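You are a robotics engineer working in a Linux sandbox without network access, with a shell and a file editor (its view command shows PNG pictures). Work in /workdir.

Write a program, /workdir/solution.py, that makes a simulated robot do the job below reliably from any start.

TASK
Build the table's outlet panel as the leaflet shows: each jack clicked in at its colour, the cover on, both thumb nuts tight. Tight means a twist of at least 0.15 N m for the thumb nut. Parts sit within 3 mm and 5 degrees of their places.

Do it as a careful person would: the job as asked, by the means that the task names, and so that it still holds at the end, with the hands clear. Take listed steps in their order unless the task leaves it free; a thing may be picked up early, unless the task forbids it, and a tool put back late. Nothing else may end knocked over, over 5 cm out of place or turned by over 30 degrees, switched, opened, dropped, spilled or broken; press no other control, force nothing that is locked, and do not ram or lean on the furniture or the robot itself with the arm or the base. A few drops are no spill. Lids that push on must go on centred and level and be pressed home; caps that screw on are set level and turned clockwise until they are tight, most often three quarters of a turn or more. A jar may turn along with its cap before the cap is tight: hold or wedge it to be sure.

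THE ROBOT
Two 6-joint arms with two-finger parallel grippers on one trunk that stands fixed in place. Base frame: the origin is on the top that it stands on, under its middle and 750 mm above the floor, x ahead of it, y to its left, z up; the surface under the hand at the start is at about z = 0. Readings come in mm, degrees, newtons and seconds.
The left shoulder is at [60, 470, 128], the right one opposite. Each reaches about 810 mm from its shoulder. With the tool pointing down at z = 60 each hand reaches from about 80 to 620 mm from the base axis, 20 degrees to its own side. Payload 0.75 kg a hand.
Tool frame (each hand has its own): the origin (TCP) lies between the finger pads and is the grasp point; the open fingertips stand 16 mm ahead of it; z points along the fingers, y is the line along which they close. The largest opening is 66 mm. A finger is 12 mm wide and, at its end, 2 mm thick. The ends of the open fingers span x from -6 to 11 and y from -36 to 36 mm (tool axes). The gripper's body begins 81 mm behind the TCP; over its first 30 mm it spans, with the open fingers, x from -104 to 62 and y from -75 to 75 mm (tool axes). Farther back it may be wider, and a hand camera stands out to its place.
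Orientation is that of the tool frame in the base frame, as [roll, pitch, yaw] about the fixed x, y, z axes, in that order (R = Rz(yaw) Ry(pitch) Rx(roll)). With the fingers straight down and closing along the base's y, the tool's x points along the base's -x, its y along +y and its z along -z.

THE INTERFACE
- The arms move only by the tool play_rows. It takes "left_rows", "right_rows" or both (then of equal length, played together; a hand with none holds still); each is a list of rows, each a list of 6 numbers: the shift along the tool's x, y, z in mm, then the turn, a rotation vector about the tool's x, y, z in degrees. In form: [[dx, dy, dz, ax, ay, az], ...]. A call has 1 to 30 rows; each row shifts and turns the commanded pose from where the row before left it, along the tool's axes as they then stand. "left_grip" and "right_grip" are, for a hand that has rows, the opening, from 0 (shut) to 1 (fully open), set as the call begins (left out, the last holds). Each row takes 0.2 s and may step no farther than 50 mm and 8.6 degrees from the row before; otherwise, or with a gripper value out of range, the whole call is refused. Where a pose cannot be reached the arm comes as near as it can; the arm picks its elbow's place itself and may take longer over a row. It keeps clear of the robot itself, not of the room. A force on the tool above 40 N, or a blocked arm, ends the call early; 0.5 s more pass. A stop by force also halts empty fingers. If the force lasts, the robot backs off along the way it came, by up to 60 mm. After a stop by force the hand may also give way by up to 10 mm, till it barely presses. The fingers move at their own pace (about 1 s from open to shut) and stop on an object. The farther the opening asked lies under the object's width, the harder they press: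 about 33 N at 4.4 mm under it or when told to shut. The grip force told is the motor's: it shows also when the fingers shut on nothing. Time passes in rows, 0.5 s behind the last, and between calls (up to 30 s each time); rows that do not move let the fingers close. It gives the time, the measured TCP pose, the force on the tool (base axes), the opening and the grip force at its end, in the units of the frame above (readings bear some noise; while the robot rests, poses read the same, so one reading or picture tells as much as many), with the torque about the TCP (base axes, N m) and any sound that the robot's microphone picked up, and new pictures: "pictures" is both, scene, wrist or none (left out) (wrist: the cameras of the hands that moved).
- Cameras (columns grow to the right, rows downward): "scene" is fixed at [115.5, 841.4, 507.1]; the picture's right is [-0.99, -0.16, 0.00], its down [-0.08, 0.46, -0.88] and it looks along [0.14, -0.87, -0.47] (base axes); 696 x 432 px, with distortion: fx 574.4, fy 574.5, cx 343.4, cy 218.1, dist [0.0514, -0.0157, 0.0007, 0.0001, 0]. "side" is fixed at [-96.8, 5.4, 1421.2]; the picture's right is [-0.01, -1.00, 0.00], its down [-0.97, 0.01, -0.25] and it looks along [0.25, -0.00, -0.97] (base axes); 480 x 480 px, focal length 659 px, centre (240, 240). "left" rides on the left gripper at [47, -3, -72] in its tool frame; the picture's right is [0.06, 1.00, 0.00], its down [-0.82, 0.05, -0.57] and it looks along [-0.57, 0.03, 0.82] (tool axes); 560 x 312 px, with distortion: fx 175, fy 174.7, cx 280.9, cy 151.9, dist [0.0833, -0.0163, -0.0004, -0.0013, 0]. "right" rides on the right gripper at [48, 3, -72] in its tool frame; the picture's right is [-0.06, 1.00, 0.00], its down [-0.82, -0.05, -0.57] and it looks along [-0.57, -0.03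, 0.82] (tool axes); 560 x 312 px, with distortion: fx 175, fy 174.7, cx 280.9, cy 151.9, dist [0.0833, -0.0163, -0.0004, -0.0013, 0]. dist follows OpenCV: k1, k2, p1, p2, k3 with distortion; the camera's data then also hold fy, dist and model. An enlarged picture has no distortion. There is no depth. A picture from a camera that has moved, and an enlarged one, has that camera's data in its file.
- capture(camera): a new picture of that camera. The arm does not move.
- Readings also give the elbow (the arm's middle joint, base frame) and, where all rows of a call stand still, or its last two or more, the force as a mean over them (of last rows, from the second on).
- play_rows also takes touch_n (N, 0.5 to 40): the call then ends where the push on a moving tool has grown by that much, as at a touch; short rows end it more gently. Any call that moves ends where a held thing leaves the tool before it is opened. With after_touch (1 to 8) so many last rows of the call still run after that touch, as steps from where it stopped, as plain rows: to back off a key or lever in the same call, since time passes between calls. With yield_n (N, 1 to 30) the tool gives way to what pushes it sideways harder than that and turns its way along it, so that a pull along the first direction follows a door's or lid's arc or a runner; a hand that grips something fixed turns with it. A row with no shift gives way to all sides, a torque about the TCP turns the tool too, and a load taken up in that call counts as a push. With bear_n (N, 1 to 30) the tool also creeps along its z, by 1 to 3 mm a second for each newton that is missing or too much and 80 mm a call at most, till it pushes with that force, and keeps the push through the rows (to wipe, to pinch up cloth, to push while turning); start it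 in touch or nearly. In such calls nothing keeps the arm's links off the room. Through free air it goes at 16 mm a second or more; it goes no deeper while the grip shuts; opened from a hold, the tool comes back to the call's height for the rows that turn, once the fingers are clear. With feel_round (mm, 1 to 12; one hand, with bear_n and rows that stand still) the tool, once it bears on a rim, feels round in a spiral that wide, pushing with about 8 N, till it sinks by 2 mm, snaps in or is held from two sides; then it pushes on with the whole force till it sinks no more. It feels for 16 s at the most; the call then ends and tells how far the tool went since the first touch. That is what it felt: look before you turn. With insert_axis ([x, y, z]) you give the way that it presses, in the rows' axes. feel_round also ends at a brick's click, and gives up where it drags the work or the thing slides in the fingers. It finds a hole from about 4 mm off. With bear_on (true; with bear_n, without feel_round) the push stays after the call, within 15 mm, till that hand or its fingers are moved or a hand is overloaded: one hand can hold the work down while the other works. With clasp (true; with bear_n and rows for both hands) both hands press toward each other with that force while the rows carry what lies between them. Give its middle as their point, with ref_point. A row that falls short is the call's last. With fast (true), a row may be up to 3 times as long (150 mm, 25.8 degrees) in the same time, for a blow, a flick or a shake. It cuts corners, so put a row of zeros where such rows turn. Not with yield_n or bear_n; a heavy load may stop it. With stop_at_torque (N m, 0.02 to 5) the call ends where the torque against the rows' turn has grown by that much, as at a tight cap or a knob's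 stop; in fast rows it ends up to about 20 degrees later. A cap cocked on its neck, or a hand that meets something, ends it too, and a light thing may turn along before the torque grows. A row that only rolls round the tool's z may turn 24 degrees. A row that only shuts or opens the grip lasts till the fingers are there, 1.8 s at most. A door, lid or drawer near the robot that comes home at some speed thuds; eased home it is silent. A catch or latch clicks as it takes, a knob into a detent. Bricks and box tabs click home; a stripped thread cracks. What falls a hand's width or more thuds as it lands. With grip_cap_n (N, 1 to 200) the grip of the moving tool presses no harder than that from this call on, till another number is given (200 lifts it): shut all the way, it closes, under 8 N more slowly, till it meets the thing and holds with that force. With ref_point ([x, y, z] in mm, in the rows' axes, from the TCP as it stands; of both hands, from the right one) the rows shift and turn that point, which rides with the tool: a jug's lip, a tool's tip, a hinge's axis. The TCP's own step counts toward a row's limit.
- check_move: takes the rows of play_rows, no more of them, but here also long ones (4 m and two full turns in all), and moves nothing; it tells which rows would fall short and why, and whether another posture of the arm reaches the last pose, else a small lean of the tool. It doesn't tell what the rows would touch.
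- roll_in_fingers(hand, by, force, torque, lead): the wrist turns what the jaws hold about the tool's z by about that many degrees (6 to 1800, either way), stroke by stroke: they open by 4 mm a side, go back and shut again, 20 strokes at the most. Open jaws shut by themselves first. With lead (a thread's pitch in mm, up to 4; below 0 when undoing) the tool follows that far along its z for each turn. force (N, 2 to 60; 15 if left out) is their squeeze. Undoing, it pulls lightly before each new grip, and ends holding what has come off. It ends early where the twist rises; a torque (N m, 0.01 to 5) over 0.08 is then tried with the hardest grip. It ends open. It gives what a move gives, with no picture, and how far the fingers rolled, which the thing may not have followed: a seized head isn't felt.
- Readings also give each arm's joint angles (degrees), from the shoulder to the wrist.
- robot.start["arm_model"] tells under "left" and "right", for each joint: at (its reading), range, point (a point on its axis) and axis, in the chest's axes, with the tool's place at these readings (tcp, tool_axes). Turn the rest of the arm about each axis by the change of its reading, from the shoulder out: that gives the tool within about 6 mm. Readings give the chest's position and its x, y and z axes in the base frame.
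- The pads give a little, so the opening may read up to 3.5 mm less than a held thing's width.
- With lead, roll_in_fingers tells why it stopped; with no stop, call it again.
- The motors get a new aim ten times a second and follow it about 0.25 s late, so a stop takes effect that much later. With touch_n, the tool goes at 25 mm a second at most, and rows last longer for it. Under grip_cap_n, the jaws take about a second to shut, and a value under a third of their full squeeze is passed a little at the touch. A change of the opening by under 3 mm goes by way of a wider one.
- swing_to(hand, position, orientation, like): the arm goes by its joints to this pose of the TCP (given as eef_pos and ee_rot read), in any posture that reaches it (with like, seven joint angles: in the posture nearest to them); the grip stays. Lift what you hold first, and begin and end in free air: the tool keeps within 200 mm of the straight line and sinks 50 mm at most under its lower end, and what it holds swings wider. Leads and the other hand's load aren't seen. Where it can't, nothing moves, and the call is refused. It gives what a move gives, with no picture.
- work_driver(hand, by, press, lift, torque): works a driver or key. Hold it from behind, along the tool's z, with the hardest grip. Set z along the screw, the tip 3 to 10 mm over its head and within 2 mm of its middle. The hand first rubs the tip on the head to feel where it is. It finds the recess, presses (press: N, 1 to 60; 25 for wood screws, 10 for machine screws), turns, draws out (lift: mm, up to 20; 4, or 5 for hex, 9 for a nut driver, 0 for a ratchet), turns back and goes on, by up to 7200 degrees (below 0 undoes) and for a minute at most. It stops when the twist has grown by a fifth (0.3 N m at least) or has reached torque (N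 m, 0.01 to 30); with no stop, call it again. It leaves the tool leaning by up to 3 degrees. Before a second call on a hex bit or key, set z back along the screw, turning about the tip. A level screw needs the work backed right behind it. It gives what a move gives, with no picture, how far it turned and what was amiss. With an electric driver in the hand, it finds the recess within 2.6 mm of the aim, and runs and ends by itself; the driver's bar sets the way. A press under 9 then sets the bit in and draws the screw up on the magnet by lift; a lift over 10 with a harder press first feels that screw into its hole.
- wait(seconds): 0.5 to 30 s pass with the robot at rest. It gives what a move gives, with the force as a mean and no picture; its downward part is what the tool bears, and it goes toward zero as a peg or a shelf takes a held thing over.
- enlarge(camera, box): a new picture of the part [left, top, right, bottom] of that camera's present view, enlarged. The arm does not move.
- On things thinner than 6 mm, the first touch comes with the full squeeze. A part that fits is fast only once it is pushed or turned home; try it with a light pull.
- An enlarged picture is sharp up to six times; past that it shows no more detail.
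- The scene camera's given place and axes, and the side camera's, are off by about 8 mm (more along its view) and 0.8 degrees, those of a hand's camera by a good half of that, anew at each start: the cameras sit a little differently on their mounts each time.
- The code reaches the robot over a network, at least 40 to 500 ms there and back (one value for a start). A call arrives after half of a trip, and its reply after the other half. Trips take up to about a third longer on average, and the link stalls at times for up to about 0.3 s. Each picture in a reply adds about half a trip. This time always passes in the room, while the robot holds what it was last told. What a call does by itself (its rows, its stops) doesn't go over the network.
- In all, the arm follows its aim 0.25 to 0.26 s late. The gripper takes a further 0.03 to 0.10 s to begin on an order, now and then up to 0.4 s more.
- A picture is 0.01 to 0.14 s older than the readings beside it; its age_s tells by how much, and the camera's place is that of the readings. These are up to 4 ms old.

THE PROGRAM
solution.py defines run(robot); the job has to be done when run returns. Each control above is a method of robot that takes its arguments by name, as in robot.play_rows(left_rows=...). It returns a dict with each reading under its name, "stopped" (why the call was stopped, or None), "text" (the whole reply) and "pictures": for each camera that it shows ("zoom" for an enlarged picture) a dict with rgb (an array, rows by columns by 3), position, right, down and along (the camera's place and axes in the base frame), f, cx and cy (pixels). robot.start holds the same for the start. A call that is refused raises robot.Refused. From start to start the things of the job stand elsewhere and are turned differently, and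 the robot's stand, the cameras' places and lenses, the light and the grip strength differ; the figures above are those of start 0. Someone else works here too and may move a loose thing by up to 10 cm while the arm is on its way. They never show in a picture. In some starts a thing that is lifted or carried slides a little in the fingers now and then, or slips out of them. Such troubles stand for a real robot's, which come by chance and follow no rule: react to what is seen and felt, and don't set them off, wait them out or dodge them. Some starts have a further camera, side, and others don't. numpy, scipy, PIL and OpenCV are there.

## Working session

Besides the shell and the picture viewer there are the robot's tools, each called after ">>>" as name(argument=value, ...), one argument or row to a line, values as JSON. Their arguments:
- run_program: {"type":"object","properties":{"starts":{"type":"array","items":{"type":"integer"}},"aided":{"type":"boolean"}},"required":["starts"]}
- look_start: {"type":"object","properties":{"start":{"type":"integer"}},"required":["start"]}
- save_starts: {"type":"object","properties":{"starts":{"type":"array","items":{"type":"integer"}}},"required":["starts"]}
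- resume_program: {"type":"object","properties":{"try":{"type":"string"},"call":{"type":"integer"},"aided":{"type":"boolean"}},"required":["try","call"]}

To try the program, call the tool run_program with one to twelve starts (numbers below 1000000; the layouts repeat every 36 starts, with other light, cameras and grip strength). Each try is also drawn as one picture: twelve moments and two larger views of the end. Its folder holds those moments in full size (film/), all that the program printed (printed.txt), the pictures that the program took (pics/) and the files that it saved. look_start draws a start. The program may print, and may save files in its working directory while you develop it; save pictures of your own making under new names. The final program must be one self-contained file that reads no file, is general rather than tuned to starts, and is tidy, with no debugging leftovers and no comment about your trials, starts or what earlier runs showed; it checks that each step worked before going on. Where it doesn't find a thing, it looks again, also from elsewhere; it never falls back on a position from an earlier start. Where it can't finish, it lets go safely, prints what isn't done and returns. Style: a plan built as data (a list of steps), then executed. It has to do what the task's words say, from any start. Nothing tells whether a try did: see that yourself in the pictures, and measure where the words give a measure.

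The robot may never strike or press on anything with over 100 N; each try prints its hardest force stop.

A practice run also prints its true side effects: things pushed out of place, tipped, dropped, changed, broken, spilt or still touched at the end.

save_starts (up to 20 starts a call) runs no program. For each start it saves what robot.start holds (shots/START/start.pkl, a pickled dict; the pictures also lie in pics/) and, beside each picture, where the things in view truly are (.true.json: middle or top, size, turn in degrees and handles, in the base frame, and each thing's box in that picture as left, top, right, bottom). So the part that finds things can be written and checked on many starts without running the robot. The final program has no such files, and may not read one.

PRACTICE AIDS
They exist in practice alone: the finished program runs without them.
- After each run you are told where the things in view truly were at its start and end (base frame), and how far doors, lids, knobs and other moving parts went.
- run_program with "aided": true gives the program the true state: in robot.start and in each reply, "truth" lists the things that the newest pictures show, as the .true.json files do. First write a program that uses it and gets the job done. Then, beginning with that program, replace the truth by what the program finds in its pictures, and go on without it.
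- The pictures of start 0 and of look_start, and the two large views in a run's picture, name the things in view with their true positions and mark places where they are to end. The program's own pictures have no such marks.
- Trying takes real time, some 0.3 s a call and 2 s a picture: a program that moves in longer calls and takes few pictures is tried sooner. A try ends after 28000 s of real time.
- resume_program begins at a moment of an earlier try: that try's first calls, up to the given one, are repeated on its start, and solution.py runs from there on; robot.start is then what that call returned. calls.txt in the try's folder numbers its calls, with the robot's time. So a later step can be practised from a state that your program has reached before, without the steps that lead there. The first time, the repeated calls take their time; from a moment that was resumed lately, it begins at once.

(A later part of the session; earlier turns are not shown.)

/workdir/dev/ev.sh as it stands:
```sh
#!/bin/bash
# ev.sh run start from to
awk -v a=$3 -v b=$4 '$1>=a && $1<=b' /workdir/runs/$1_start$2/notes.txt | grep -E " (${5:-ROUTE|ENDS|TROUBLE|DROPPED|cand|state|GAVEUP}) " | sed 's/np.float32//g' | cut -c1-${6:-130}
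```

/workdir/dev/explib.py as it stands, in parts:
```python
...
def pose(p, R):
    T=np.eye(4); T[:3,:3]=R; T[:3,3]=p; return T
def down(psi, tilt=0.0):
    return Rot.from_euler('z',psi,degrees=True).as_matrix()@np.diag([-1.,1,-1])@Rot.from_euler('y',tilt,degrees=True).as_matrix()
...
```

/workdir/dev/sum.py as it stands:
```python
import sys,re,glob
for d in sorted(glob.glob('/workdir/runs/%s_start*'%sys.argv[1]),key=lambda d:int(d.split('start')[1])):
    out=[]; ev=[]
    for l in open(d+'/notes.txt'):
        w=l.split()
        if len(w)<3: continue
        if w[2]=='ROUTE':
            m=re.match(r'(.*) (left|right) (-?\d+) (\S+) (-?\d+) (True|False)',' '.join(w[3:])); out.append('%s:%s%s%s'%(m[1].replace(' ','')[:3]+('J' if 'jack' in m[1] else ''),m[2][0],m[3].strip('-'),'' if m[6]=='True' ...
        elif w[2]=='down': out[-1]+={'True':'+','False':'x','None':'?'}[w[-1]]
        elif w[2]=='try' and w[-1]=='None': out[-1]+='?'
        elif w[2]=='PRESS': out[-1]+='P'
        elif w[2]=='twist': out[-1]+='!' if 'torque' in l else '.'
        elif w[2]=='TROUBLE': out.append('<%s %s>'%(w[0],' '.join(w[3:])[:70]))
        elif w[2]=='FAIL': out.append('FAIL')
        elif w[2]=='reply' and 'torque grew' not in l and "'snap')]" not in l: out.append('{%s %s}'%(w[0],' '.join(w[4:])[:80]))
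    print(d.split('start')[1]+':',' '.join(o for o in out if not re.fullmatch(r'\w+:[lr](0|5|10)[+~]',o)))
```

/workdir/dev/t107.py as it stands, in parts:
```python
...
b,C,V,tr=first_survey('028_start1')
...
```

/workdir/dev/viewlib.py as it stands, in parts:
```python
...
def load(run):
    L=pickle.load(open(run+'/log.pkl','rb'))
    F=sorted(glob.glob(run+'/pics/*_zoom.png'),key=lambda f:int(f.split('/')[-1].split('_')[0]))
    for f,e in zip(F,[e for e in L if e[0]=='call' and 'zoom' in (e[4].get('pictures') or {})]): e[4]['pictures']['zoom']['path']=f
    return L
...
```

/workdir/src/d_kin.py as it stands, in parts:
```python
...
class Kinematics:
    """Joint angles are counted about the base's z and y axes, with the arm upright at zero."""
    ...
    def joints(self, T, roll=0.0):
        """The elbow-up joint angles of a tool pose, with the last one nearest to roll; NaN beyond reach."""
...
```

>>> run_program(
  starts=[18,19,20,21,22,23,45,47],
)

```text
start 18: the program ran to its end; ended at 1786 s after 1053 calls; force stops 0; side effects: none; picture: runs/030_start18/film.png
truly, at the start (base frame, mm): outlet chassis middle [390.0, -25.0, 27.0], turned -90.0 degrees; mains module middle [517.0, 464.0, 18.0], turned -26.0 degrees; jack carrier middle [552.0, 247.0, 18.0], turned 86.0 degrees; video module middle [158.0, 3.0, 18.0], turned -54.0 degrees; jack carrier middle [392.0, 254.0, 23.0], turned -142.0 degrees; fuse module middle [118.0, 291.0, 18.0], turned -51.0 degrees; mains module middle [553.0, 337.0, 18.0], turned 159.0 degrees; blank module middle [300.0, 370.0, 23.0], turned -90.0 degrees; charger module middle [89.0, 142.0, 18.0], turned 86.0 degrees; barrier middle [300.0, 230.0, 21.0], turned -90.0 degrees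; end block middle [259.0, -352.0, 16.0], turned -173.0 degrees; end block middle [218.0, -251.0, 16.0], turned -5.0 degrees; outlet cover middle [290.0, -20.0, 12.0], turned -90.0 degrees; data jack middle [378.0, -400.0, 18.0], turned 134.0 degrees; data jack middle [359.0, -308.0, 18.0], turned -122.0 degrees; data jack middle [360.0, -455.0, 18.0], turned -75.0 degrees
truly, at the end (base frame, mm): outlet chassis middle [384.0, -25.0, 27.0], turned -89.0 degrees; mains module middle [383.0, 99.0, 26.0], turned 90.0 degrees; jack carrier middle [385.0, -76.0, 26.0], turned -89.0 degrees; video module middle [385.0, -40.0, 26.0], turned 91.0 degrees; jack carrier middle [386.0, -124.0, 26.0], turned -89.0 degrees; fuse module middle [384.0, 16.0, 26.0], turned 91.0 degrees; mains module middle [384.0, 52.0, 26.0], turned -89.0 degrees; blank module middle [386.0, -160.0, 26.0], turned 91.0 degrees; charger module middle [384.0, -10.0, 26.0], turned 91.0 degrees; barrier middle [385.0, -24.0, 24.0], turned -89.0 degrees; end block middle [383.0, 143.0, 24.0], turned 91.0 degrees; end block middle [387.0, -193.0, 24.0], turned -89.0 degrees; outlet cover middle [384.0, -25.0, 31.0], turned 91.0 degrees; data jack middle [388.0, -65.0, 40.0], turned -90.0 degrees; data jack middle [388.0, -87.0, 40.0], turned 91.0 degrees; data jack middle [389.0, -113.0, 40.0], turned -90.0 degrees
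The outlet panel is built.
t 1785.5 1381 75 294 MB

start 19: the program ran to its end; ended at 1810 s after 1122 calls; force stops 0; side effects: none; picture: runs/030_start19/film.png
truly, at the start (base frame, mm): outlet chassis middle [385.0, -126.0, 27.0], turned -90.0 degrees; mains module middle [430.0, 131.0, 23.0], turned 155.0 degrees; jack carrier middle [553.0, 239.0, 18.0], turned -116.0 degrees; video module middle [218.0, 63.0, 18.0], turned -163.0 degrees; jack carrier middle [380.0, 270.0, 23.0], turned -90.0 degrees; fuse module middle [477.0, 203.0, 23.0], turned -104.0 degrees; mains module middle [187.0, 130.0, 18.0], turned 108.0 degrees; blank module middle [162.0, 237.0, 18.0], turned 51.0 degrees; charger module middle [296.0, 187.0, 23.0], turned -162.0 degrees; barrier middle [300.0, 130.0, 21.0], turned -90.0 degrees; end block middle [504.0, -277.0, 16.0], turned 28.0 degrees; end block middle [366.0, -442.0, 21.0], turned 153.0 degrees; outlet cover middle [293.0, -112.0, 12.0], turned -89.0 degrees; data jack middle [206.0, -472.0, 13.0], turned -70.0 degrees; data jack middle [205.0, -394.0, 13.0], turned 7.0 degrees; data jack middle [185.0, -551.0, 13.0], turned 87.0 degrees
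truly, at the end (base frame, mm): outlet chassis middle [381.0, -126.0, 27.0], turned -91.0 degrees; mains module middle [382.0, -2.0, 26.0], turned 89.0 degrees; jack carrier middle [381.0, -177.0, 26.0], turned -91.0 degrees; video module middle [380.0, -141.0, 26.0], turned 89.0 degrees; jack carrier middle [379.0, -224.0, 26.0], turned -91.0 degrees; fuse module middle [381.0, -85.0, 26.0], turned -91.0 degrees; mains module middle [382.0, -49.0, 26.0], turned 89.0 degrees; blank module middle [380.0, -261.0, 26.0], turned -91.0 degrees; charger module middle [380.0, -110.0, 26.0], turned 89.0 degrees; barrier middle [380.0, -126.0, 24.0], turned 90.0 degrees; end block middle [379.0, -293.0, 24.0], turned -91.0 degrees; end block middle [382.0, 42.0, 24.0], turned 90.0 degrees; outlet cover middle [381.0, -125.0, 31.0], turned -90.0 degrees; data jack middle [384.0, -166.0, 40.0], turned 90.0 degrees; data jack middle [383.0, -188.0, 40.0], turned -90.0 degrees; data jack middle [382.0, -213.0, 40.0], turned 90.0 degrees
Trouble: the nut is not where it was expected.
The outlet panel is built.
t 1809.5 1442 82 436 MB

start 20: the program ran to its end; ended at 2224 s after 1241 calls; force stops 0; side effects: none; picture: runs/030_start20/film.png
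truly, at the start (base frame, mm): outlet chassis middle [419.0, -17.0, 27.0], turned -90.0 degrees; mains module middle [551.0, 384.0, 18.0], turned -163.0 degrees; jack carrier middle [471.0, 253.0, 23.0], turned -113.0 degrees; video module middle [206.0, -89.0, 18.0], turned -179.0 degrees; jack carrier middle [130.0, 269.0, 18.0], turned 146.0 degrees; fuse module middle [107.0, 170.0, 18.0], turned 160.0 degrees; mains module middle [389.0, 329.0, 23.0], turned -122.0 degrees; blank module middle [194.0, 424.0, 18.0], turned 81.0 degrees; charger module middle [300.0, 300.0, 23.0], turned -90.0 degrees; barrier middle [300.0, 230.0, 21.0], turned -90.0 degrees; end block middle [125.0, -180.0, 16.0], turned -62.0 degrees; end block middle [122.0, -340.0, 16.0], turned 155.0 degrees; outlet cover middle [287.0, -15.0, 12.0], turned -86.0 degrees; data jack middle [335.0, -330.0, 18.0], turned 96.0 degrees; data jack middle [333.0, -276.0, 18.0], turned 86.0 degrees; data jack middle [296.0, -481.0, 13.0], turned -4.0 degrees
truly, at the end (base frame, mm): outlet chassis middle [413.0, -17.0, 27.0], turned -90.0 degrees; mains module middle [413.0, 107.0, 26.0], turned 90.0 degrees; jack carrier middle [414.0, -69.0, 26.0], turned -90.0 degrees; video module middle [413.0, -32.0, 26.0], turned 90.0 degrees; jack carrier middle [414.0, -116.0, 26.0], turned -90.0 degrees; fuse module middle [413.0, 24.0, 26.0], turned 90.0 degrees; mains module middle [413.0, 60.0, 26.0], turned -90.0 degrees; blank module middle [414.0, -152.0, 26.0], turned -90.0 degrees; charger module middle [413.0, -1.0, 26.0], turned -90.0 degrees; barrier middle [413.0, -17.0, 24.0], turned -90.0 degrees; end block middle [413.0, 151.0, 24.0], turned 90.0 degrees; end block middle [414.0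, -185.0, 24.0], turned 90.0 degrees; outlet cover middle [413.0, -17.0, 31.0], turned 90.0 degrees; data jack middle [417.0, -58.0, 40.0], turned -90.0 degrees; data jack middle [417.0, -80.0, 40.0], turned -90.0 degrees; data jack middle [417.0, -105.0, 40.0], turned 90.0 degrees
Trouble: the nut missed its stud and may sit crooked in the fingers.
Trouble: the nut is not where it was expected.
The outlet panel is built.
t 2223.8 1707 85 431 MB

start 21: the program ran to its end; ended at 1758 s after 1050 calls; force stops 0; side effects: none; picture: runs/030_start21/film.png
truly, at the start (base frame, mm): outlet chassis middle [424.0, -20.0, 27.0], turned -88.0 degrees; mains module middle [539.0, 376.0, 18.0], turned -147.0 degrees; jack carrier middle [376.0, 357.0, 23.0], turned 158.0 degrees; video module middle [297.0, 341.0, 23.0], turned -116.0 degrees; jack carrier middle [185.0, -17.0, 18.0], turned 110.0 degrees; fuse module middle [560.0, 274.0, 18.0], turned 121.0 degrees; mains module middle [385.0, 261.0, 23.0], turned -87.0 degrees; blank module middle [183.0, 335.0, 18.0], turned -12.0 degrees; charger module middle [103.0, 168.0, 18.0], turned 14.0 degrees; barrier middle [300.0, 230.0, 21.0], turned -90.0 degrees; end block middle [184.0, -151.0, 16.0], turned -26.0 degrees; end block middle [373.0, -494.0, 16.0], turned 174.0 degrees; outlet cover middle [298.0, -31.0, 12.0], turned -89.0 degrees; data jack middle [159.0, -349.0, 13.0], turned -136.0 degrees; data jack middle [233.0, -195.0, 13.0], turned -155.0 degrees; data jack middle [300.0, -393.0, 18.0], turned -90.0 degrees
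truly, at the end (base frame, mm): outlet chassis middle [419.0, -20.0, 27.0], turned -88.0 degrees; mains module middle [416.0, 57.0, 26.0], turned -88.0 degrees; jack carrier middle [422.0, -71.0, 26.0], turned -88.0 degrees; video module middle [420.0, -35.0, 26.0], turned -88.0 degrees; jack carrier middle [424.0, -118.0, 26.0], turned -88.0 degrees; fuse module middle [418.0, 21.0, 26.0], turned 92.0 degrees; mains module middle [415.0, 104.0, 26.0], turned 92.0 degrees; blank module middle [426.0, -154.0, 26.0], turned 92.0 degrees; charger module middle [419.0, -4.0, 26.0], turned 92.0 degrees; barrier middle [419.0, -19.0, 24.0], turned 92.0 degrees; end block middle [427.0, -187.0, 24.0], turned 92.0 degrees; end block middle [413.0, 148.0, 24.0], turned 92.0 degrees; outlet cover middle [420.0, -19.0, 31.0], turned -88.0 degrees; data jack middle [424.0, -60.0, 40.0], turned 92.0 degrees; data jack middle [425.0, -82.0, 40.0], turned 92.0 degrees; data jack middle [426.0, -107.0, 40.0], turned -88.0 degrees
The outlet panel is built.
t 1758.3 1341 68 297 MB

start 22: the program ran to its end; ended at 2071 s after 1217 calls; force stops 0; side effects: none; picture: runs/030_start22/film.png
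truly, at the start (base frame, mm): outlet chassis middle [401.0, -124.0, 27.0], turned -94.0 degrees; mains module middle [401.0, 273.0, 23.0], turned -40.0 degrees; jack carrier middle [460.0, 200.0, 23.0], turned -90.0 degrees; video module middle [543.0, 148.0, 18.0], turned -13.0 degrees; jack carrier middle [121.0, 117.0, 18.0], turned 34.0 degrees; fuse module middle [196.0, 135.0, 18.0], turned 177.0 degrees; mains module middle [329.0, 211.0, 23.0], turned 75.0 degrees; blank module middle [223.0, 57.0, 18.0], turned -13.0 degrees; charger module middle [184.0, 335.0, 18.0], turned 176.0 degrees; barrier middle [300.0, 130.0, 21.0], turned -90.0 degrees; end block middle [555.0, -491.0, 16.0], turned 157.0 degrees; end block middle [68.0, -242.0, 16.0], turned 71.0 degrees; outlet cover middle [293.0, -132.0, 12.0], turned -88.0 degrees; data jack middle [326.0, -508.0, 18.0], turned 91.0 degrees; data jack middle [300.0, -367.0, 18.0], turned -90.0 degrees; data jack middle [193.0, -584.0, 13.0], turned -43.0 degrees
truly, at the end (base frame, mm): outlet chassis middle [398.0, -124.0, 27.0], turned -95.0 degrees; mains module middle [410.0, -1.0, 26.0], turned 85.0 degrees; jack carrier middle [393.0, -175.0, 26.0], turned -95.0 degrees; video module middle [397.0, -140.0, 26.0], turned 85.0 degrees; jack carrier middle [389.0, -222.0, 26.0], turned -95.0 degrees; fuse module middle [402.0, -84.0, 26.0], turned -95.0 degrees; mains module middle [405.0, -47.0, 26.0], turned -96.0 degrees; blank module middle [385.0, -258.0, 26.0], turned 85.0 degrees; charger module middle [399.0, -108.0, 26.0], turned 84.0 degrees; barrier middle [397.0, -124.0, 24.0], turned -95.0 degrees; end block middle [414.0, 43.0, 24.0], turned 85.0 degrees; end block middle [382.0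, -291.0, 24.0], turned -95.0 degrees; outlet cover middle [397.0, -125.0, 31.0], turned -95.0 degrees; data jack middle [397.0, -165.0, 40.0], turned 84.0 degrees; data jack middle [395.0, -186.0, 40.0], turned 84.0 degrees; data jack middle [393.0, -212.0, 40.0], turned -96.0 degrees
Trouble: the mains is not where it was expected.
Trouble: there is no way to take the nut.
Trouble: there is no way to take the nut.
Trouble: there is no way to take the nut.
Trouble: there is no way to take the nut.
Trouble: there is no way to take the nut.
Trouble: there is no way to take the nut.
Trouble: there is no way to take the nut.
Trouble: there is no way to take the nut.
Trouble: there is no way to take the nut.
GAVE UP 17 the nut could not be fitted
The outlet panel is built.
t 2070.5 1577 151 433 MB

start 23: the program ran to its end; ended at 2702 s after 1743 calls; force stops 0; side effects: none; picture: runs/030_start23/film.png
truly, at the start (base frame, mm): outlet chassis middle [400.0, -70.0, 27.0], turned -90.0 degrees; mains module middle [424.0, 302.0, 23.0], turned 164.0 degrees; jack carrier middle [540.0, 235.0, 18.0], turned -41.0 degrees; video module middle [485.0, 96.0, 18.0], turned 167.0 degrees; jack carrier middle [557.0, 314.0, 18.0], turned 84.0 degrees; fuse module middle [412.0, 241.0, 23.0], turned 177.0 degrees; mains module middle [380.0, 180.0, 23.0], turned -90.0 degrees; blank module middle [169.0, 201.0, 18.0], turned 180.0 degrees; charger module middle [318.0, 330.0, 23.0], turned -159.0 degrees; barrier middle [300.0, 180.0, 21.0], turned -90.0 degrees; end block middle [514.0, -431.0, 21.0], turned 171.0 degrees; end block middle [482.0, -202.0, 16.0], turned -4.0 degrees; outlet cover middle [273.0, -76.0, 12.0], turned -93.0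 degrees; data jack middle [336.0, -419.0, 18.0], turned -99.0 degrees; data jack middle [349.0, -336.0, 18.0], turned -99.0 degrees; data jack middle [241.0, -440.0, 13.0], turned 176.0 degrees
truly, at the end (base frame, mm): outlet chassis middle [395.0, -70.0, 27.0], turned -90.0 degrees; mains module middle [396.0, 54.0, 26.0], turned -90.0 degrees; jack carrier middle [396.0, -122.0, 26.0], turned -90.0 degrees; video module middle [396.0, -85.0, 26.0], turned -90.0 degrees; jack carrier middle [396.0, -169.0, 26.0], turned -90.0 degrees; fuse module middle [396.0, -29.0, 26.0], turned -90.0 degrees; mains module middle [396.0, 6.0, 26.0], turned 90.0 degrees; blank module middle [396.0, -206.0, 26.0], turned -90.0 degrees; charger module middle [396.0, -54.0, 26.0], turned 90.0 degrees; barrier middle [396.0, -70.0, 24.0], turned 90.0 degrees; end block middle [396.0, 98.0, 24.0], turned -90.0 degrees; end block middle [396.0, -238.0, 24.0], turned 90.0 degrees; outlet cover middle [396.0, -69.0, 31.0], turned -90.0 degrees; data jack middle [399.0, -111.0, 40.0], turned 90.0 degrees; data jack middle [399.0, -133.0, 40.0], turned 89.0 degrees; data jack middle [399.0, -158.0, 40.0], turned 90.0 degrees
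Trouble: the black carrier was not found.
Trouble: the black carrier was not found.
The outlet panel is built.
t 2701.6 1995 121 504 MB

start 45: the program ran to its end; ended at 2657 s after 1766 calls; force stops 0; side effects: none; picture: runs/030_start45/film.png
truly, at the start (base frame, mm): outlet chassis middle [349.0, -80.0, 27.0], turned -92.0 degrees; mains module middle [310.0, 256.0, 23.0], turned -62.0 degrees; jack carrier middle [237.0, 230.0, 23.0], turned -161.0 degrees; video module middle [139.0, 89.0, 18.0], turned -90.0 degrees; jack carrier middle [502.0, 169.0, 18.0], turned -34.0 degrees; fuse module middle [125.0, 29.0, 18.0], turned 115.0 degrees; mains module middle [330.0, 180.0, 23.0], turned -90.0 degrees; blank module middle [67.0, 210.0, 18.0], turned -176.0 degrees; charger module middle [118.0, 241.0, 18.0], turned 151.0 degrees; barrier middle [250.0, 180.0, 21.0], turned -90.0 degrees; end block middle [48.0, -348.0, 16.0], turned -48.0 degrees; end block middle [245.0, -529.0, 16.0], turned -25.0 degrees; outlet cover middle [242.0, -78.0, 12.0], turned -90.0 degrees; data jack middle [250.0, -401.0, 18.0], turned -90.0 degrees; data jack middle [53.0, -194.0, 13.0], turned -176.0 degrees; data jack middle [392.0, -532.0, 13.0], turned -60.0 degrees
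truly, at the end (base frame, mm): outlet chassis middle [338.0, -101.0, 27.0], turned -93.0 degrees; mains module middle [343.0, -24.0, 26.0], turned 86.0 degrees; jack carrier middle [336.0, -152.0, 26.0], turned -93.0 degrees; video module middle [338.0, -116.0, 26.0], turned -93.0 degrees; jack carrier middle [333.0, -200.0, 26.0], turned -93.0 degrees; fuse module middle [341.0, -60.0, 26.0], turned 87.0 degrees; mains module middle [346.0, 23.0, 26.0], turned 86.0 degrees; blank module middle [331.0, -236.0, 26.0], turned 87.0 degrees; charger module middle [340.0, -85.0, 26.0], turned -93.0 degrees; barrier middle [339.0, -101.0, 24.0], turned -93.0 degrees; end block middle [349.0, 67.0, 24.0], turned 87.0 degrees; end block middle [329.0, -269.0, 24.0], turned -93.0 degrees; outlet cover middle [339.0, -100.0, 31.0], turned -93.0 degrees; data jack middle [339.0, -142.0, 40.0], turned 87.0 degrees; data jack middle [338.0, -164.0, 40.0], turned 86.0 degrees; data jack middle [336.0, -189.0, 40.0], turned 87.0 degrees
Trouble: the barrier is not where it was expected.
Trouble: the end block does not go in.
Trouble: the end block does not go in.
Trouble: the right arm was stopped: stopped in row 7 (right hand): the held thing left the tool; the commanded pose is now the measured one.
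Trouble: the end block does not go in.
The outlet panel is built.
t 2657.2 2326 136 351 MB

start 47: the program ran to its end; ended at 1894 s after 1251 calls; force stops 0; side effects: none; picture: runs/030_start47/film.png
truly, at the start (base frame, mm): outlet chassis middle [376.0, -32.0, 27.0], turned -90.0 degrees; mains module middle [378.0, 373.0, 23.0], turned 97.0 degrees; jack carrier middle [538.0, 290.0, 18.0], turned 5.0 degrees; video module middle [157.0, 306.0, 18.0], turned 51.0 degrees; jack carrier middle [301.0, 295.0, 23.0], turned -47.0 degrees; fuse module middle [477.0, 347.0, 23.0], turned -44.0 degrees; mains module middle [474.0, 96.0, 18.0], turned -7.0 degrees; blank module middle [300.0, 370.0, 23.0], turned -90.0 degrees; charger module middle [181.0, 219.0, 18.0], turned 30.0 degrees; barrier middle [300.0, 230.0, 21.0], turned -90.0 degrees; end block middle [489.0, -78.0, 16.0], turned 105.0 degrees; end block middle [111.0, -338.0, 16.0], turned 156.0 degrees; outlet cover middle [283.0, -21.0, 12.0], turned -89.0 degrees; data jack middle [239.0, -366.0, 9.0], turned 90.0 degrees; data jack middle [208.0, -232.0, 13.0], turned -143.0 degrees; data jack middle [314.0, -409.0, 18.0], turned -89.0 degrees
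truly, at the end (base frame, mm): outlet chassis middle [370.0, -32.0, 27.0], turned -90.0 degrees; mains module middle [370.0, 92.0, 26.0], turned -90.0 degrees; jack carrier middle [370.0, -84.0, 26.0], turned -90.0 degrees; video module middle [370.0, -48.0, 26.0], turned -90.0 degrees; jack carrier middle [369.0, -131.0, 26.0], turned -90.0 degrees; fuse module middle [370.0, 8.0, 26.0], turned 90.0 degrees; mains module middle [370.0, 45.0, 26.0], turned 90.0 degrees; blank module middle [369.0, -167.0, 26.0], turned 90.0 degrees; charger module middle [370.0, -16.0, 26.0], turned -90.0 degrees; barrier middle [370.0, -32.0, 24.0], turned 90.0 degrees; end block middle [370.0, 136.0, 24.0], turned -90.0 degrees; end block middle [370.0, -200.0, 24.0], turned -90.0 degrees; outlet cover middle [370.0, -32.0, 31.0], turned 90.0 degrees; data jack middle [373.0, -73.0, 40.0], turned -90.0 degrees; data jack middle [373.0, -95.0, 40.0], turned 90.0 degrees; data jack middle [372.0, -120.0, 40.0], turned 90.0 degrees
Trouble: the nut missed its stud and may sit crooked in the fingers.
The outlet panel is built.
t 1894.5 1494 91 421 MB
```

```bash
cd /workdir; python3 dev/sum.py 030; dev/ev.sh 030 22 0 1300 'cand nut|ROOM|reloc nut|ROUTE nut' 200 | head -30
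```

```text
18: bar:l20+ cha:l10x+ whi:l30~ {499 None [('heard', 'pop')]}P end:r0+xx+ end:l0+xxx+ nut:r0+.......!! nut:l0+.......!!
19: bar:r22+ mai:r15x+ end:r20~ end:r0+xx+ end:r15++ cov:r0xx+ nut:r0+.......!! <900 the nut is not where it was expected> nut:l0+.......!!
20: bar:l15+ fus:l5x+ cha:l15xx+ {528 None [('heard', 'pop')]} end:r0x++ end:l0+x+ cov:r5xx??+ nut:r0+. <851 the nut missed its stud and may sit crooked in the fingers> nut:r0+.......!! <1034 the nut is not where it was expected> nut:l0+.......!!
21: bar:l19+ cha:l15+ end:r0+xx+ end:l0++ nut:r0+.......!! nut:l0+.......!!
22: bar:r25+ <190 the mains is not where it was expected> cha:r0x+ bla:r15+ redJ:r0+P yelJ:r0+P end:r0+xxxxxx++ end:l0+xxxxx+ nut:r0+.......!! nut:r20~ nut:r20~ nut:r20~ nut:r20~ <1127 there is no way to take the nut> <1136 there is no way to take the nut> <1145 there is no way to take the nut> <1156 there is no way to take the nut> <1165 there is no way to take the nut> <1174 there is no way to take the nut> <1185 there is no way to take the nut> <1194 there is no way to take the nut> <1203 there is no way to take the nut>
23: bar:l22+ fus:l15+ whi:l20~ <716 the black carrier was not found> <895 the black carrier was not found> bla:r5xx?+ {1212 None [('heard', 'pop')]}P end:r0++ end:l0++ nut:r0+.......!! nut:l0+.......!!
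45: bar:l17+ <167 the barrier is not where it was expected> bar:r1+ cha:l15+ bla:l20~ greJ:r50~ end:r0+xxxxxx+x?+?+xx? <868 the end block does not go in> end:r0+xxxxxx+xxxxxx+x?+? <1093 the end block does not go in> end:r0 {1117 stopped in row 7 (right hand): the held thing left the tool; the commanded pose } <1117 the right arm was stopped: stopped in row 7 (right hand): the held thi> end:r10+?+?+x? <1229 the end block does not go in> end:r5+x+ end:r30~ end:r15+?++ nut:r0+.......!! nut:l0+.......!!
47: vid:l15x+ bla:r0x+ redJ:r40~ yelJ:r0x+ end:r1~ end:r0x++ end:l0+x+ nut:r0+. <863 the nut missed its stud and may sit crooked in the fingers> nut:r0+.......!! nut:l0+.......!!
132 166 cand nut [ 445.1 -498.9    9.6] 0.91 0.91 0
132 166 cand nut [ 355.1 -447.8    9.5] 0.87 0.87 0
888 1415 ROUTE nut right 0 24.1 6 True [ 390.2 -290. ] lean 0 0 
892 1425 reloc nut 0.79 [-2.8 -3.4  0.8  0.  -0.   0. ]
894 1428 reloc nut 0.70 [ 0.1 -0.2  0.5  0.  -0.   0. ]
896 1431 reloc nut 0.74 [ 0.   0.1  0.6 -0.  -0.  -0. ]
900 1437 reloc nut 0.74 [ 0.   0.1  0.2 -0.  -0.  -0. ]
902 1440 reloc nut 0.69 [0.2 0.3 0.5 0.  0.  0. ]
904 1443 reloc nut 0.71 [-0.3  0.3  0.5 -0.  -0.  -0. ]
906 1446 reloc nut 0.70 [0.1 0.2 0.3 0.  0.  0. ]
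1059 1776 ROUTE nut right -20 34.1 -5 False [ 400.  -444.4] lean 0 0 SKEW
1063 1786 reloc nut 0.92 [ 2.9  3.   0.6 -0.   0.  -0. ]
1065 1790 reloc nut 0.82 [ 0.  -0.1  1.3  0.   0.  -0. ]
1076 1806 cand nut [ 398.  -446.5    9.9] 0.79 0.79 0
1076 1806 ROUTE nut right -20 31.8 -4 False [ 442.8 -443.4] lean 0 0 SKEW
1080 1815 reloc nut 0.95 [ 2.   0.6  0.6 -0.   0.  -0. ]
1082 1818 reloc nut 0.86 [ 0.1 -0.1  1.2  0.   0.  -0. ]
1093 1834 cand nut [ 440.1 -445.9    9.7] 0.80 0.80 0
1093 1834 ROUTE nut right -20 25.6 23 False [ 485. -443.] lean 0 0 SKEW
1095 1842 reloc nut 0.90 [-0.6 -0.1  0.6 -0.   0.  -0. ]
1097 1845 reloc nut 0.80 [ 0.1 -0.   1.4 -0.  -0.  -0. ]
1110 1862 cand nut [ 486.1 -443.6    9.5] 0.85 0.85 0
1110 1862 ROUTE nut right -20 25.5 30 False [ 531.  -440.8] lean 0 0 SKEW
1112 1869 reloc nut 0.85 [-1.1  0.   0.5 -0.   0.  -0. ]
1114 1872 reloc nut 0.78 [-0.1 -0.4  1.3 -0.  -0.  -0. ]
1116 1875 reloc nut 0.80 [-0.1  0.2  1.1 -0.  -0.  -0. ]
1127 1891 cand nut [ 525.9 -440.7    9.6] 0.79 0.79 0
1136 1911 reloc nut 0.64 [ 0.9 -0.1  1.3 -0.   0.1  0. ]
1145 1930 reloc nut 0.62 [-0.6  0.4  1.  -0.   0.  -0. ]
1156 1951 cand nut [ 527.6 -440.6    9.6] 0.81 0.81 0
```

View /workdir/runs/030_start22/film.png

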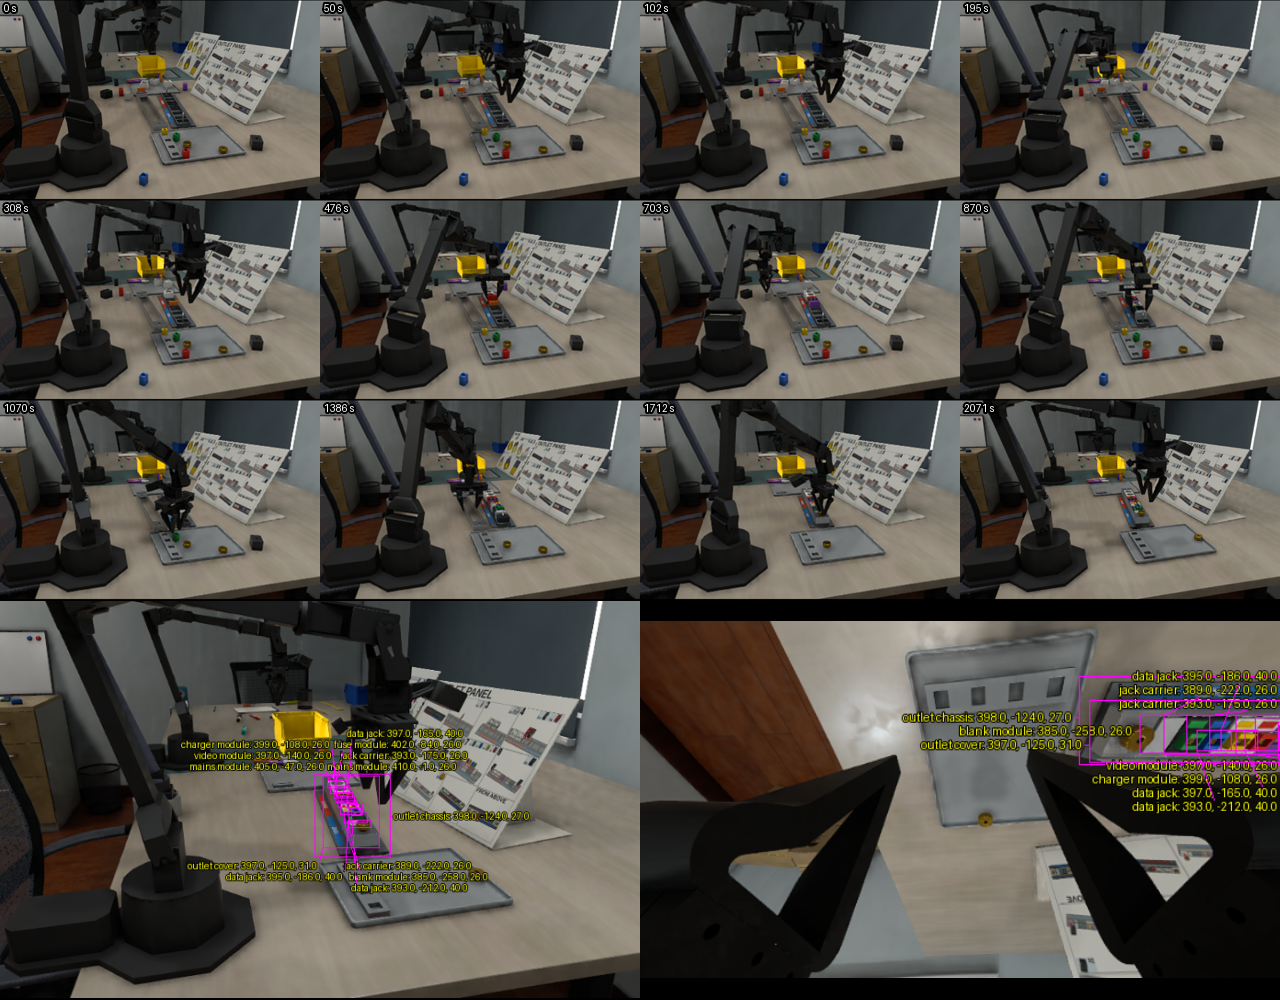

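```bash
cd /workdir/dev; cat t107.py; sed -n 1,30p vis.py | cut -c1-200; cat ../src/d_kin.py; python3 - <<'P'
import glob,json,numpy as np
for s in range(18):
    th=[t for f in glob.glob(f'/workdir/shots/{s}/pics/*.true.json') for t in json.load(open(f))['things']]
    c=[t for t in th if t['name']=='outlet chassis'][0]; b=[t for t in th if t['name']=='barrier'][0]
    a=np.radians(c['yaw']); p=np.array(c['centre'][:2])-168.45*np.array([np.cos(a),np.sin(a)])
    print(s,c['centre'][:2],c['yaw'],b['centre'][:2],round(np.hypot(*(p-(60,470)))),round(np.hypot(*(p-(60,-470)))))
P
```

```text
from ds import *
import time,sys
exec(open('/workdir/src/z_plan.py').read())
b,C,V,tr=first_survey('028_start1')
b.maps=[Roughness(v) for v in V]
b.permits=lambda g,p:True
b.leaflet.narrow_down(b.chassis.T,b.things)
note=lambda *a:print(*a)
def show(t,seat):
    t0=time.time(); g,goal,last=b.route(t,[b.chassis.T@flat(*seat)@flat(0,0,0,a) for a in KINDS[t.name].turns],0)
    print(t.name,t.middle.round(),None if g is None else (g.arm.hand,round(lean_of(t.T@g.hold)-180),g.width,round(g.cost),last,goal[:2,3].round(),round(lean_of(goal))),'%.1fs'%(time.time()-t0)); return g
for st in PLAN:
    if st.base=='chassis': show(next(t for t in b.things if t.name==st.part),st.seat)
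cov=next(t for t in b.things if t.name=='cover'); print(cov.T[:3,3],yaw_of(cov.T))
class Stop(Exception): pass
def pk(o,g): print('  pick',o.name,g.arm.hand); b.grasp=g; g.arm.must=lambda x:0; g.arm.lift=lambda:0
b.pick=pk; b.set_down=lambda T:print('  to',T[:3,3],yaw_of(T))
for name,rest,y,yaw in (('barrier',2,0,90),('red jack',1,10,30),('red jack',0,11,0),('nut',0,7,0),('fuse',2,0,90),('fuse',1,40,20),('red jack',1,38,45)):
    t=next(t for t in b.things if t.name==name); old=t.T
    t.T=cov.T@flat(-100,y,0,yaw)@rests(name,True)[rest][0]
    if show(t,(0,0,8)) is None:
        t0=time.time()
        try: b.make_room(t)
        except Trouble as e: print(e)
        print(time.time()-t0)
    t.T=old
import glob
note=lambda *a:None
for f in sorted(glob.glob('/workdir/src/[a-y]*_*.py')): exec(compile(open(f).read().replace('self.count = len(members)','self.count = len(members); self.dbg=(keep,mean,normal)'),f,'exec'))
from viewlib import *
np.set_printoptions(suppress=True,linewidth=200,precision=2)
def campose(p): return pose(p['position'],Rotation.from_matrix(np.c_[p['right'],p['down'],p['along']]).as_matrix())
def undist(p):
    if 'dist' not in p: return p
    K=np.array([[p['f'],0,p['cx']-.5],[0,p['fy'],p['cy']-.5],[0,0,1]]); K2=K.copy(); K2[1,1]=p['f']
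    q=dict(p); q['rgb']=cv2.undistort(p['rgb'],K,np.array(p['dist']),None,K2); return q
def draw(view,bodies,sc=2,img=None,col=(0,255,0),gamma=0.7):
    if img is None: img=cv2.resize((255*(view.rgb/255.)**gamma).astype(np.uint8),None,fx=sc,fy=sc,interpolation=cv2.INTER_CUBIC)
    for k,(sh,T) in enumerate(bodies):
        e=Edges(view,sh,T,bodies[:k]+bodies[k+1:],1)
        if not e.count: continue
        s,t=e.peaks()
        for uv,n,ss,tt in zip(e.uv,e.normal,s,t):
            d=np.array([n[1],-n[0]])*2.5
            a,b=[tuple(np.round(((uv+x*d+.5)*sc-.5)*16).astype(int)) for x in(-1,1)]
            cv2.line(img,a,b,col if tt>.4 and abs(ss)<1.1 else (255,0,255),1,cv2.LINE_AA,4)
    return img
def bundle(make,p0,items,fixed=(),iters=4,sig=1.0,verbose=True):
    """items: list of [view,T,others]; make(dict)->Shape"""
    p=dict(p0); names=[k for k in p if k not in fixed]; n=len(names)
    for it in range(iters):
        sh=make(p); alt=[make({**p,k:p[k]+1e-4}) for k in names]
        H=np.eye(n)/sig**2; g=np.array([(p0[k]-p[k])/sig**2 for k in names]); back=[]; rs=[]
        for item in items:
            v,T,oth=item[:3]
            e=Edges(v,sh,T,oth,2 if it<2 else 1)
# ---------------------------------------------------------------- an arm's kinematics

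def about_z(angle):
    c, s = np.cos(np.radians(angle)), np.sin(np.radians(angle))
    return np.array([[c, -s, 0], [s, c, 0], [0, 0, 1]])


def about_y(angle):
    c, s = np.cos(np.radians(angle)), np.sin(np.radians(angle))
    return np.array([[c, 0, s], [0, 1, 0], [-s, 0, c]])


def down(heading, tilt=0.0):
    """The tool pointing down, turned by heading about the vertical and leaning about its closing line."""
    return about_z(heading) @ about_y(180 + tilt)


class Kinematics:
    """Joint angles are counted about the base's z and y axes, with the arm upright at zero."""

    def __init__(self, start, hand):
        model, used = start["arm_model"][hand], [0, 1, 3, 4, 5, 6]
        at, points, axes, ranges = (np.array(model[k], float)[used] for k in ("at", "point", "axis", "range"))
        T, upright = np.eye(4), []
        for angle, point, axis in zip(at, points, axes):
            upright.append(apply(T, point))
            R = turn(-angle * axis / norm(axis))
            T = T @ pose(point - R @ point, R)
        self.shoulder = np.round(upright[1] + start["chest position"])
        self.upper = (upright[2] - upright[1])[[0, 2]]
        self.fore = upright[4][2] - upright[2][2]
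        self.hand = apply(T, model["tcp"])[2] - upright[4][2]
        self.low, self.high = ranges.T

    def tool(self, q):
        swing = about_z(q[0])
        upper, fore = swing @ about_y(q[1]), swing @ about_y(q[1] + q[2])
        R = fore @ about_z(q[3]) @ about_y(q[4]) @ about_z(q[5])
        return pose(self.shoulder + upper[:, [0, 2]] @ self.upper + self.fore * fore[:, 2] + self.hand * R[:, 2], R)

    def joints(self, T, roll=0.0):
        """The elbow-up joint angles of a tool pose, with the last one nearest to roll; NaN beyond reach."""
        wrist = T[:3, 3] - self.hand * T[:3, 2] - self.shoulder
        out, a, b, c = np.hypot(*wrist[:2]), norm(self.upper), self.fore, norm(wrist)
        if not abs(a - b) < c < a + b:
            return np.full(6, np.nan)
        crook = np.arctan2(*self.upper)
        swing, lift, bend = np.degrees([
            np.arctan2(wrist[1], wrist[0]),
            np.arctan2(out, wrist[2]) - np.arccos((a * a + c * c - b * b) / (2 * a * c)) - crook,
            np.arccos((c * c - a * a - b * b) / (2 * a * b)) + crook])
        R = (about_z(swing) @ about_y(lift + bend)).T @ T[:3, :3]
        twist, nod, last = np.degrees([np.arctan2(R[1, 2], R[0, 2]), np.arccos(np.clip(R[2, 2], -1, 1)),
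                                       np.arctan2(R[2, 1], -R[2, 0])])
        return np.array([swing, lift, bend, twist, nod, roll + wrap(last - roll)])
0 [400.0, -20.0] -90.0 [300.0, 230.0] 468 706
1 [430.0, -27.0] -82.0 [300.0, 230.0] 479 701
2 [390.0, -30.0] -86.0 [300.0, 230.0] 460 686
3 [400.0, -70.0] -90.0 [300.0, 180.0] 504 662
4 [346.0, -70.0] -90.0 [250.0, 180.0] 469 636
5 [430.0, -22.0] -91.0 [300.0, 230.0] 494 720
6 [398.0, -22.0] -95.0 [305.0, 224.0] 479 710
7 [337.0, -70.0] -87.0 [250.0, 180.0] 458 628
8 [408.0, -22.0] -91.0 [300.0, 230.0] 477 709
9 [349.0, -80.0] -92.0 [250.0, 180.0] 482 631
10 [384.0, -22.0] -89.0 [300.0, 230.0] 456 695
11 [376.0, -32.0] -90.0 [300.0, 230.0] 459 684
12 [401.0, -61.0] -90.0 [300.0, 180.0] 498 671
13 [361.0, -165.0] -85.0 [250.0, 80.0] 548 553
14 [350.0, -70.0] -90.0 [255.0, 178.0] 471 638
15 [409.0, -30.0] -89.0 [300.0, 230.0] 479 700
16 [397.0, -25.0] -90.0 [300.0, 230.0] 469 700
17 [393.0, -14.0] -87.0 [300.0, 230.0] 453 703
```

```bash
cd /workdir/dev; cat ds.py | cut -c1-220; python3 - <<'P'
from vis import *
import pickle
st=pickle.load(open('/workdir/shots/0/start.pkl','rb')); k=Kinematics(st,'left'); print(k.upper,k.fore,k.hand,k.low,k.high, np.degrees(np.arctan2(*k.upper)))
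for z in (20,62,80,100,120,150,180):
    print(z,[ (d,round(float(np.nan_to_num(k.joints(pose(k.shoulder*(1,1,0)+(d,0,z),down(0)))[2])))) for d in range(500,620,10)])
P
```

```text
from vis import *
import os
cv2.setNumThreads(1)
exec(open('/workdir/src/z_plan.py').read())
_src=open('/workdir/dev/logger.py').read(); exec(_src[_src.index('def restore'):])
def bench(run,tag='cal'):
    s=int(run.split('start')[1]); L=load('/workdir/runs/'+run); C=calls(L)
    class R:
        start=pickle.load(open('/workdir/shots/%d/start.pkl'%(s%36 if s%36<18 else 0),'rb'))
    b=Fitter(R); restore(b,'/workdir/runs/%s/state_%s.pkl'%(run,tag)); return b,L,C
def view_at(b,C,n):
    m=n
    while 'left_eef_pos' not in C[m][4]: m-=1
    arm=b.arms[C[n][3]['camera']=='right']; arm.read(C[m][4])
    v=View(zoomof(C,n),arm.tool@arm.mount,[(fingers(arm.opening),arm.tool)]); v.n=n; return v
def wide_views(b,C,lo,hi):
    return [view_at(b,C,n) for n in C if lo<=n<=hi and C[n][2]=='enlarge' and tuple(C[n][3]['box'])==tuple(map(float,WIDE_BOX))]
def first_survey(run):
    b,L,C=bench(run); n=int([l for l in open('/workdir/runs/'+run+'/notes.txt') if ' cand ' in l][0].split()[0])
    V=wide_views(b,C,0,n); V=[v for v in V if norm(v.on_plane(v.centre,20)-v.camera[:3,3])>280]
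    s=int(run.split('start')[1]); tr=truth(s); off=b.chassis.T[:3,3]-tr[0][1][:3,3]; off[2]=0
    return b,C,V,[(n,pose(off)@T,t) for n,T,t in tr[1:]]
RUNS=['020_start%d'%s for s in range(6)]+['021_start%d'%s for s in range(6,15)]
[ 59.54 300.07] 299.96753957757244 199.72901752044174 [-175. -104.    2. -175. -105. -175.] [175.  70. 178. 175. 126. 175.] 11.223191567133046
20 [(500, 77), (510, 74), (520, 70), (530, 66), (540, 62), (550, 57), (560, 52), (570, 47), (580, 40), (590, 31), (600, 0), (610, 0)]
62 [(500, 74), (510, 70), (520, 66), (530, 62), (540, 58), (550, 53), (560, 48), (570, 41), (580, 33), (590, 18), (600, 0), (610, 0)]
80 [(500, 72), (510, 68), (520, 64), (530, 60), (540, 56), (550, 51), (560, 45), (570, 38), (580, 28), (590, 0), (600, 0), (610, 0)]
100 [(500, 70), (510, 66), (520, 62), (530, 58), (540, 53), (550, 47), (560, 41), (570, 33), (580, 18), (590, 0), (600, 0), (610, 0)]
120 [(500, 67), (510, 63), (520, 59), (530, 54), (540, 49), (550, 43), (560, 36), (570, 25), (580, 0), (590, 0), (600, 0), (610, 0)]
150 [(500, 62), (510, 58), (520, 53), (530, 48), (540, 42), (550, 35), (560, 24), (570, 0), (580, 0), (590, 0), (600, 0), (610, 0)]
180 [(500, 56), (510, 52), (520, 46), (530, 40), (540, 32), (550, 18), (560, 0), (570, 0), (580, 0), (590, 0), (600, 0), (610, 0)]
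```

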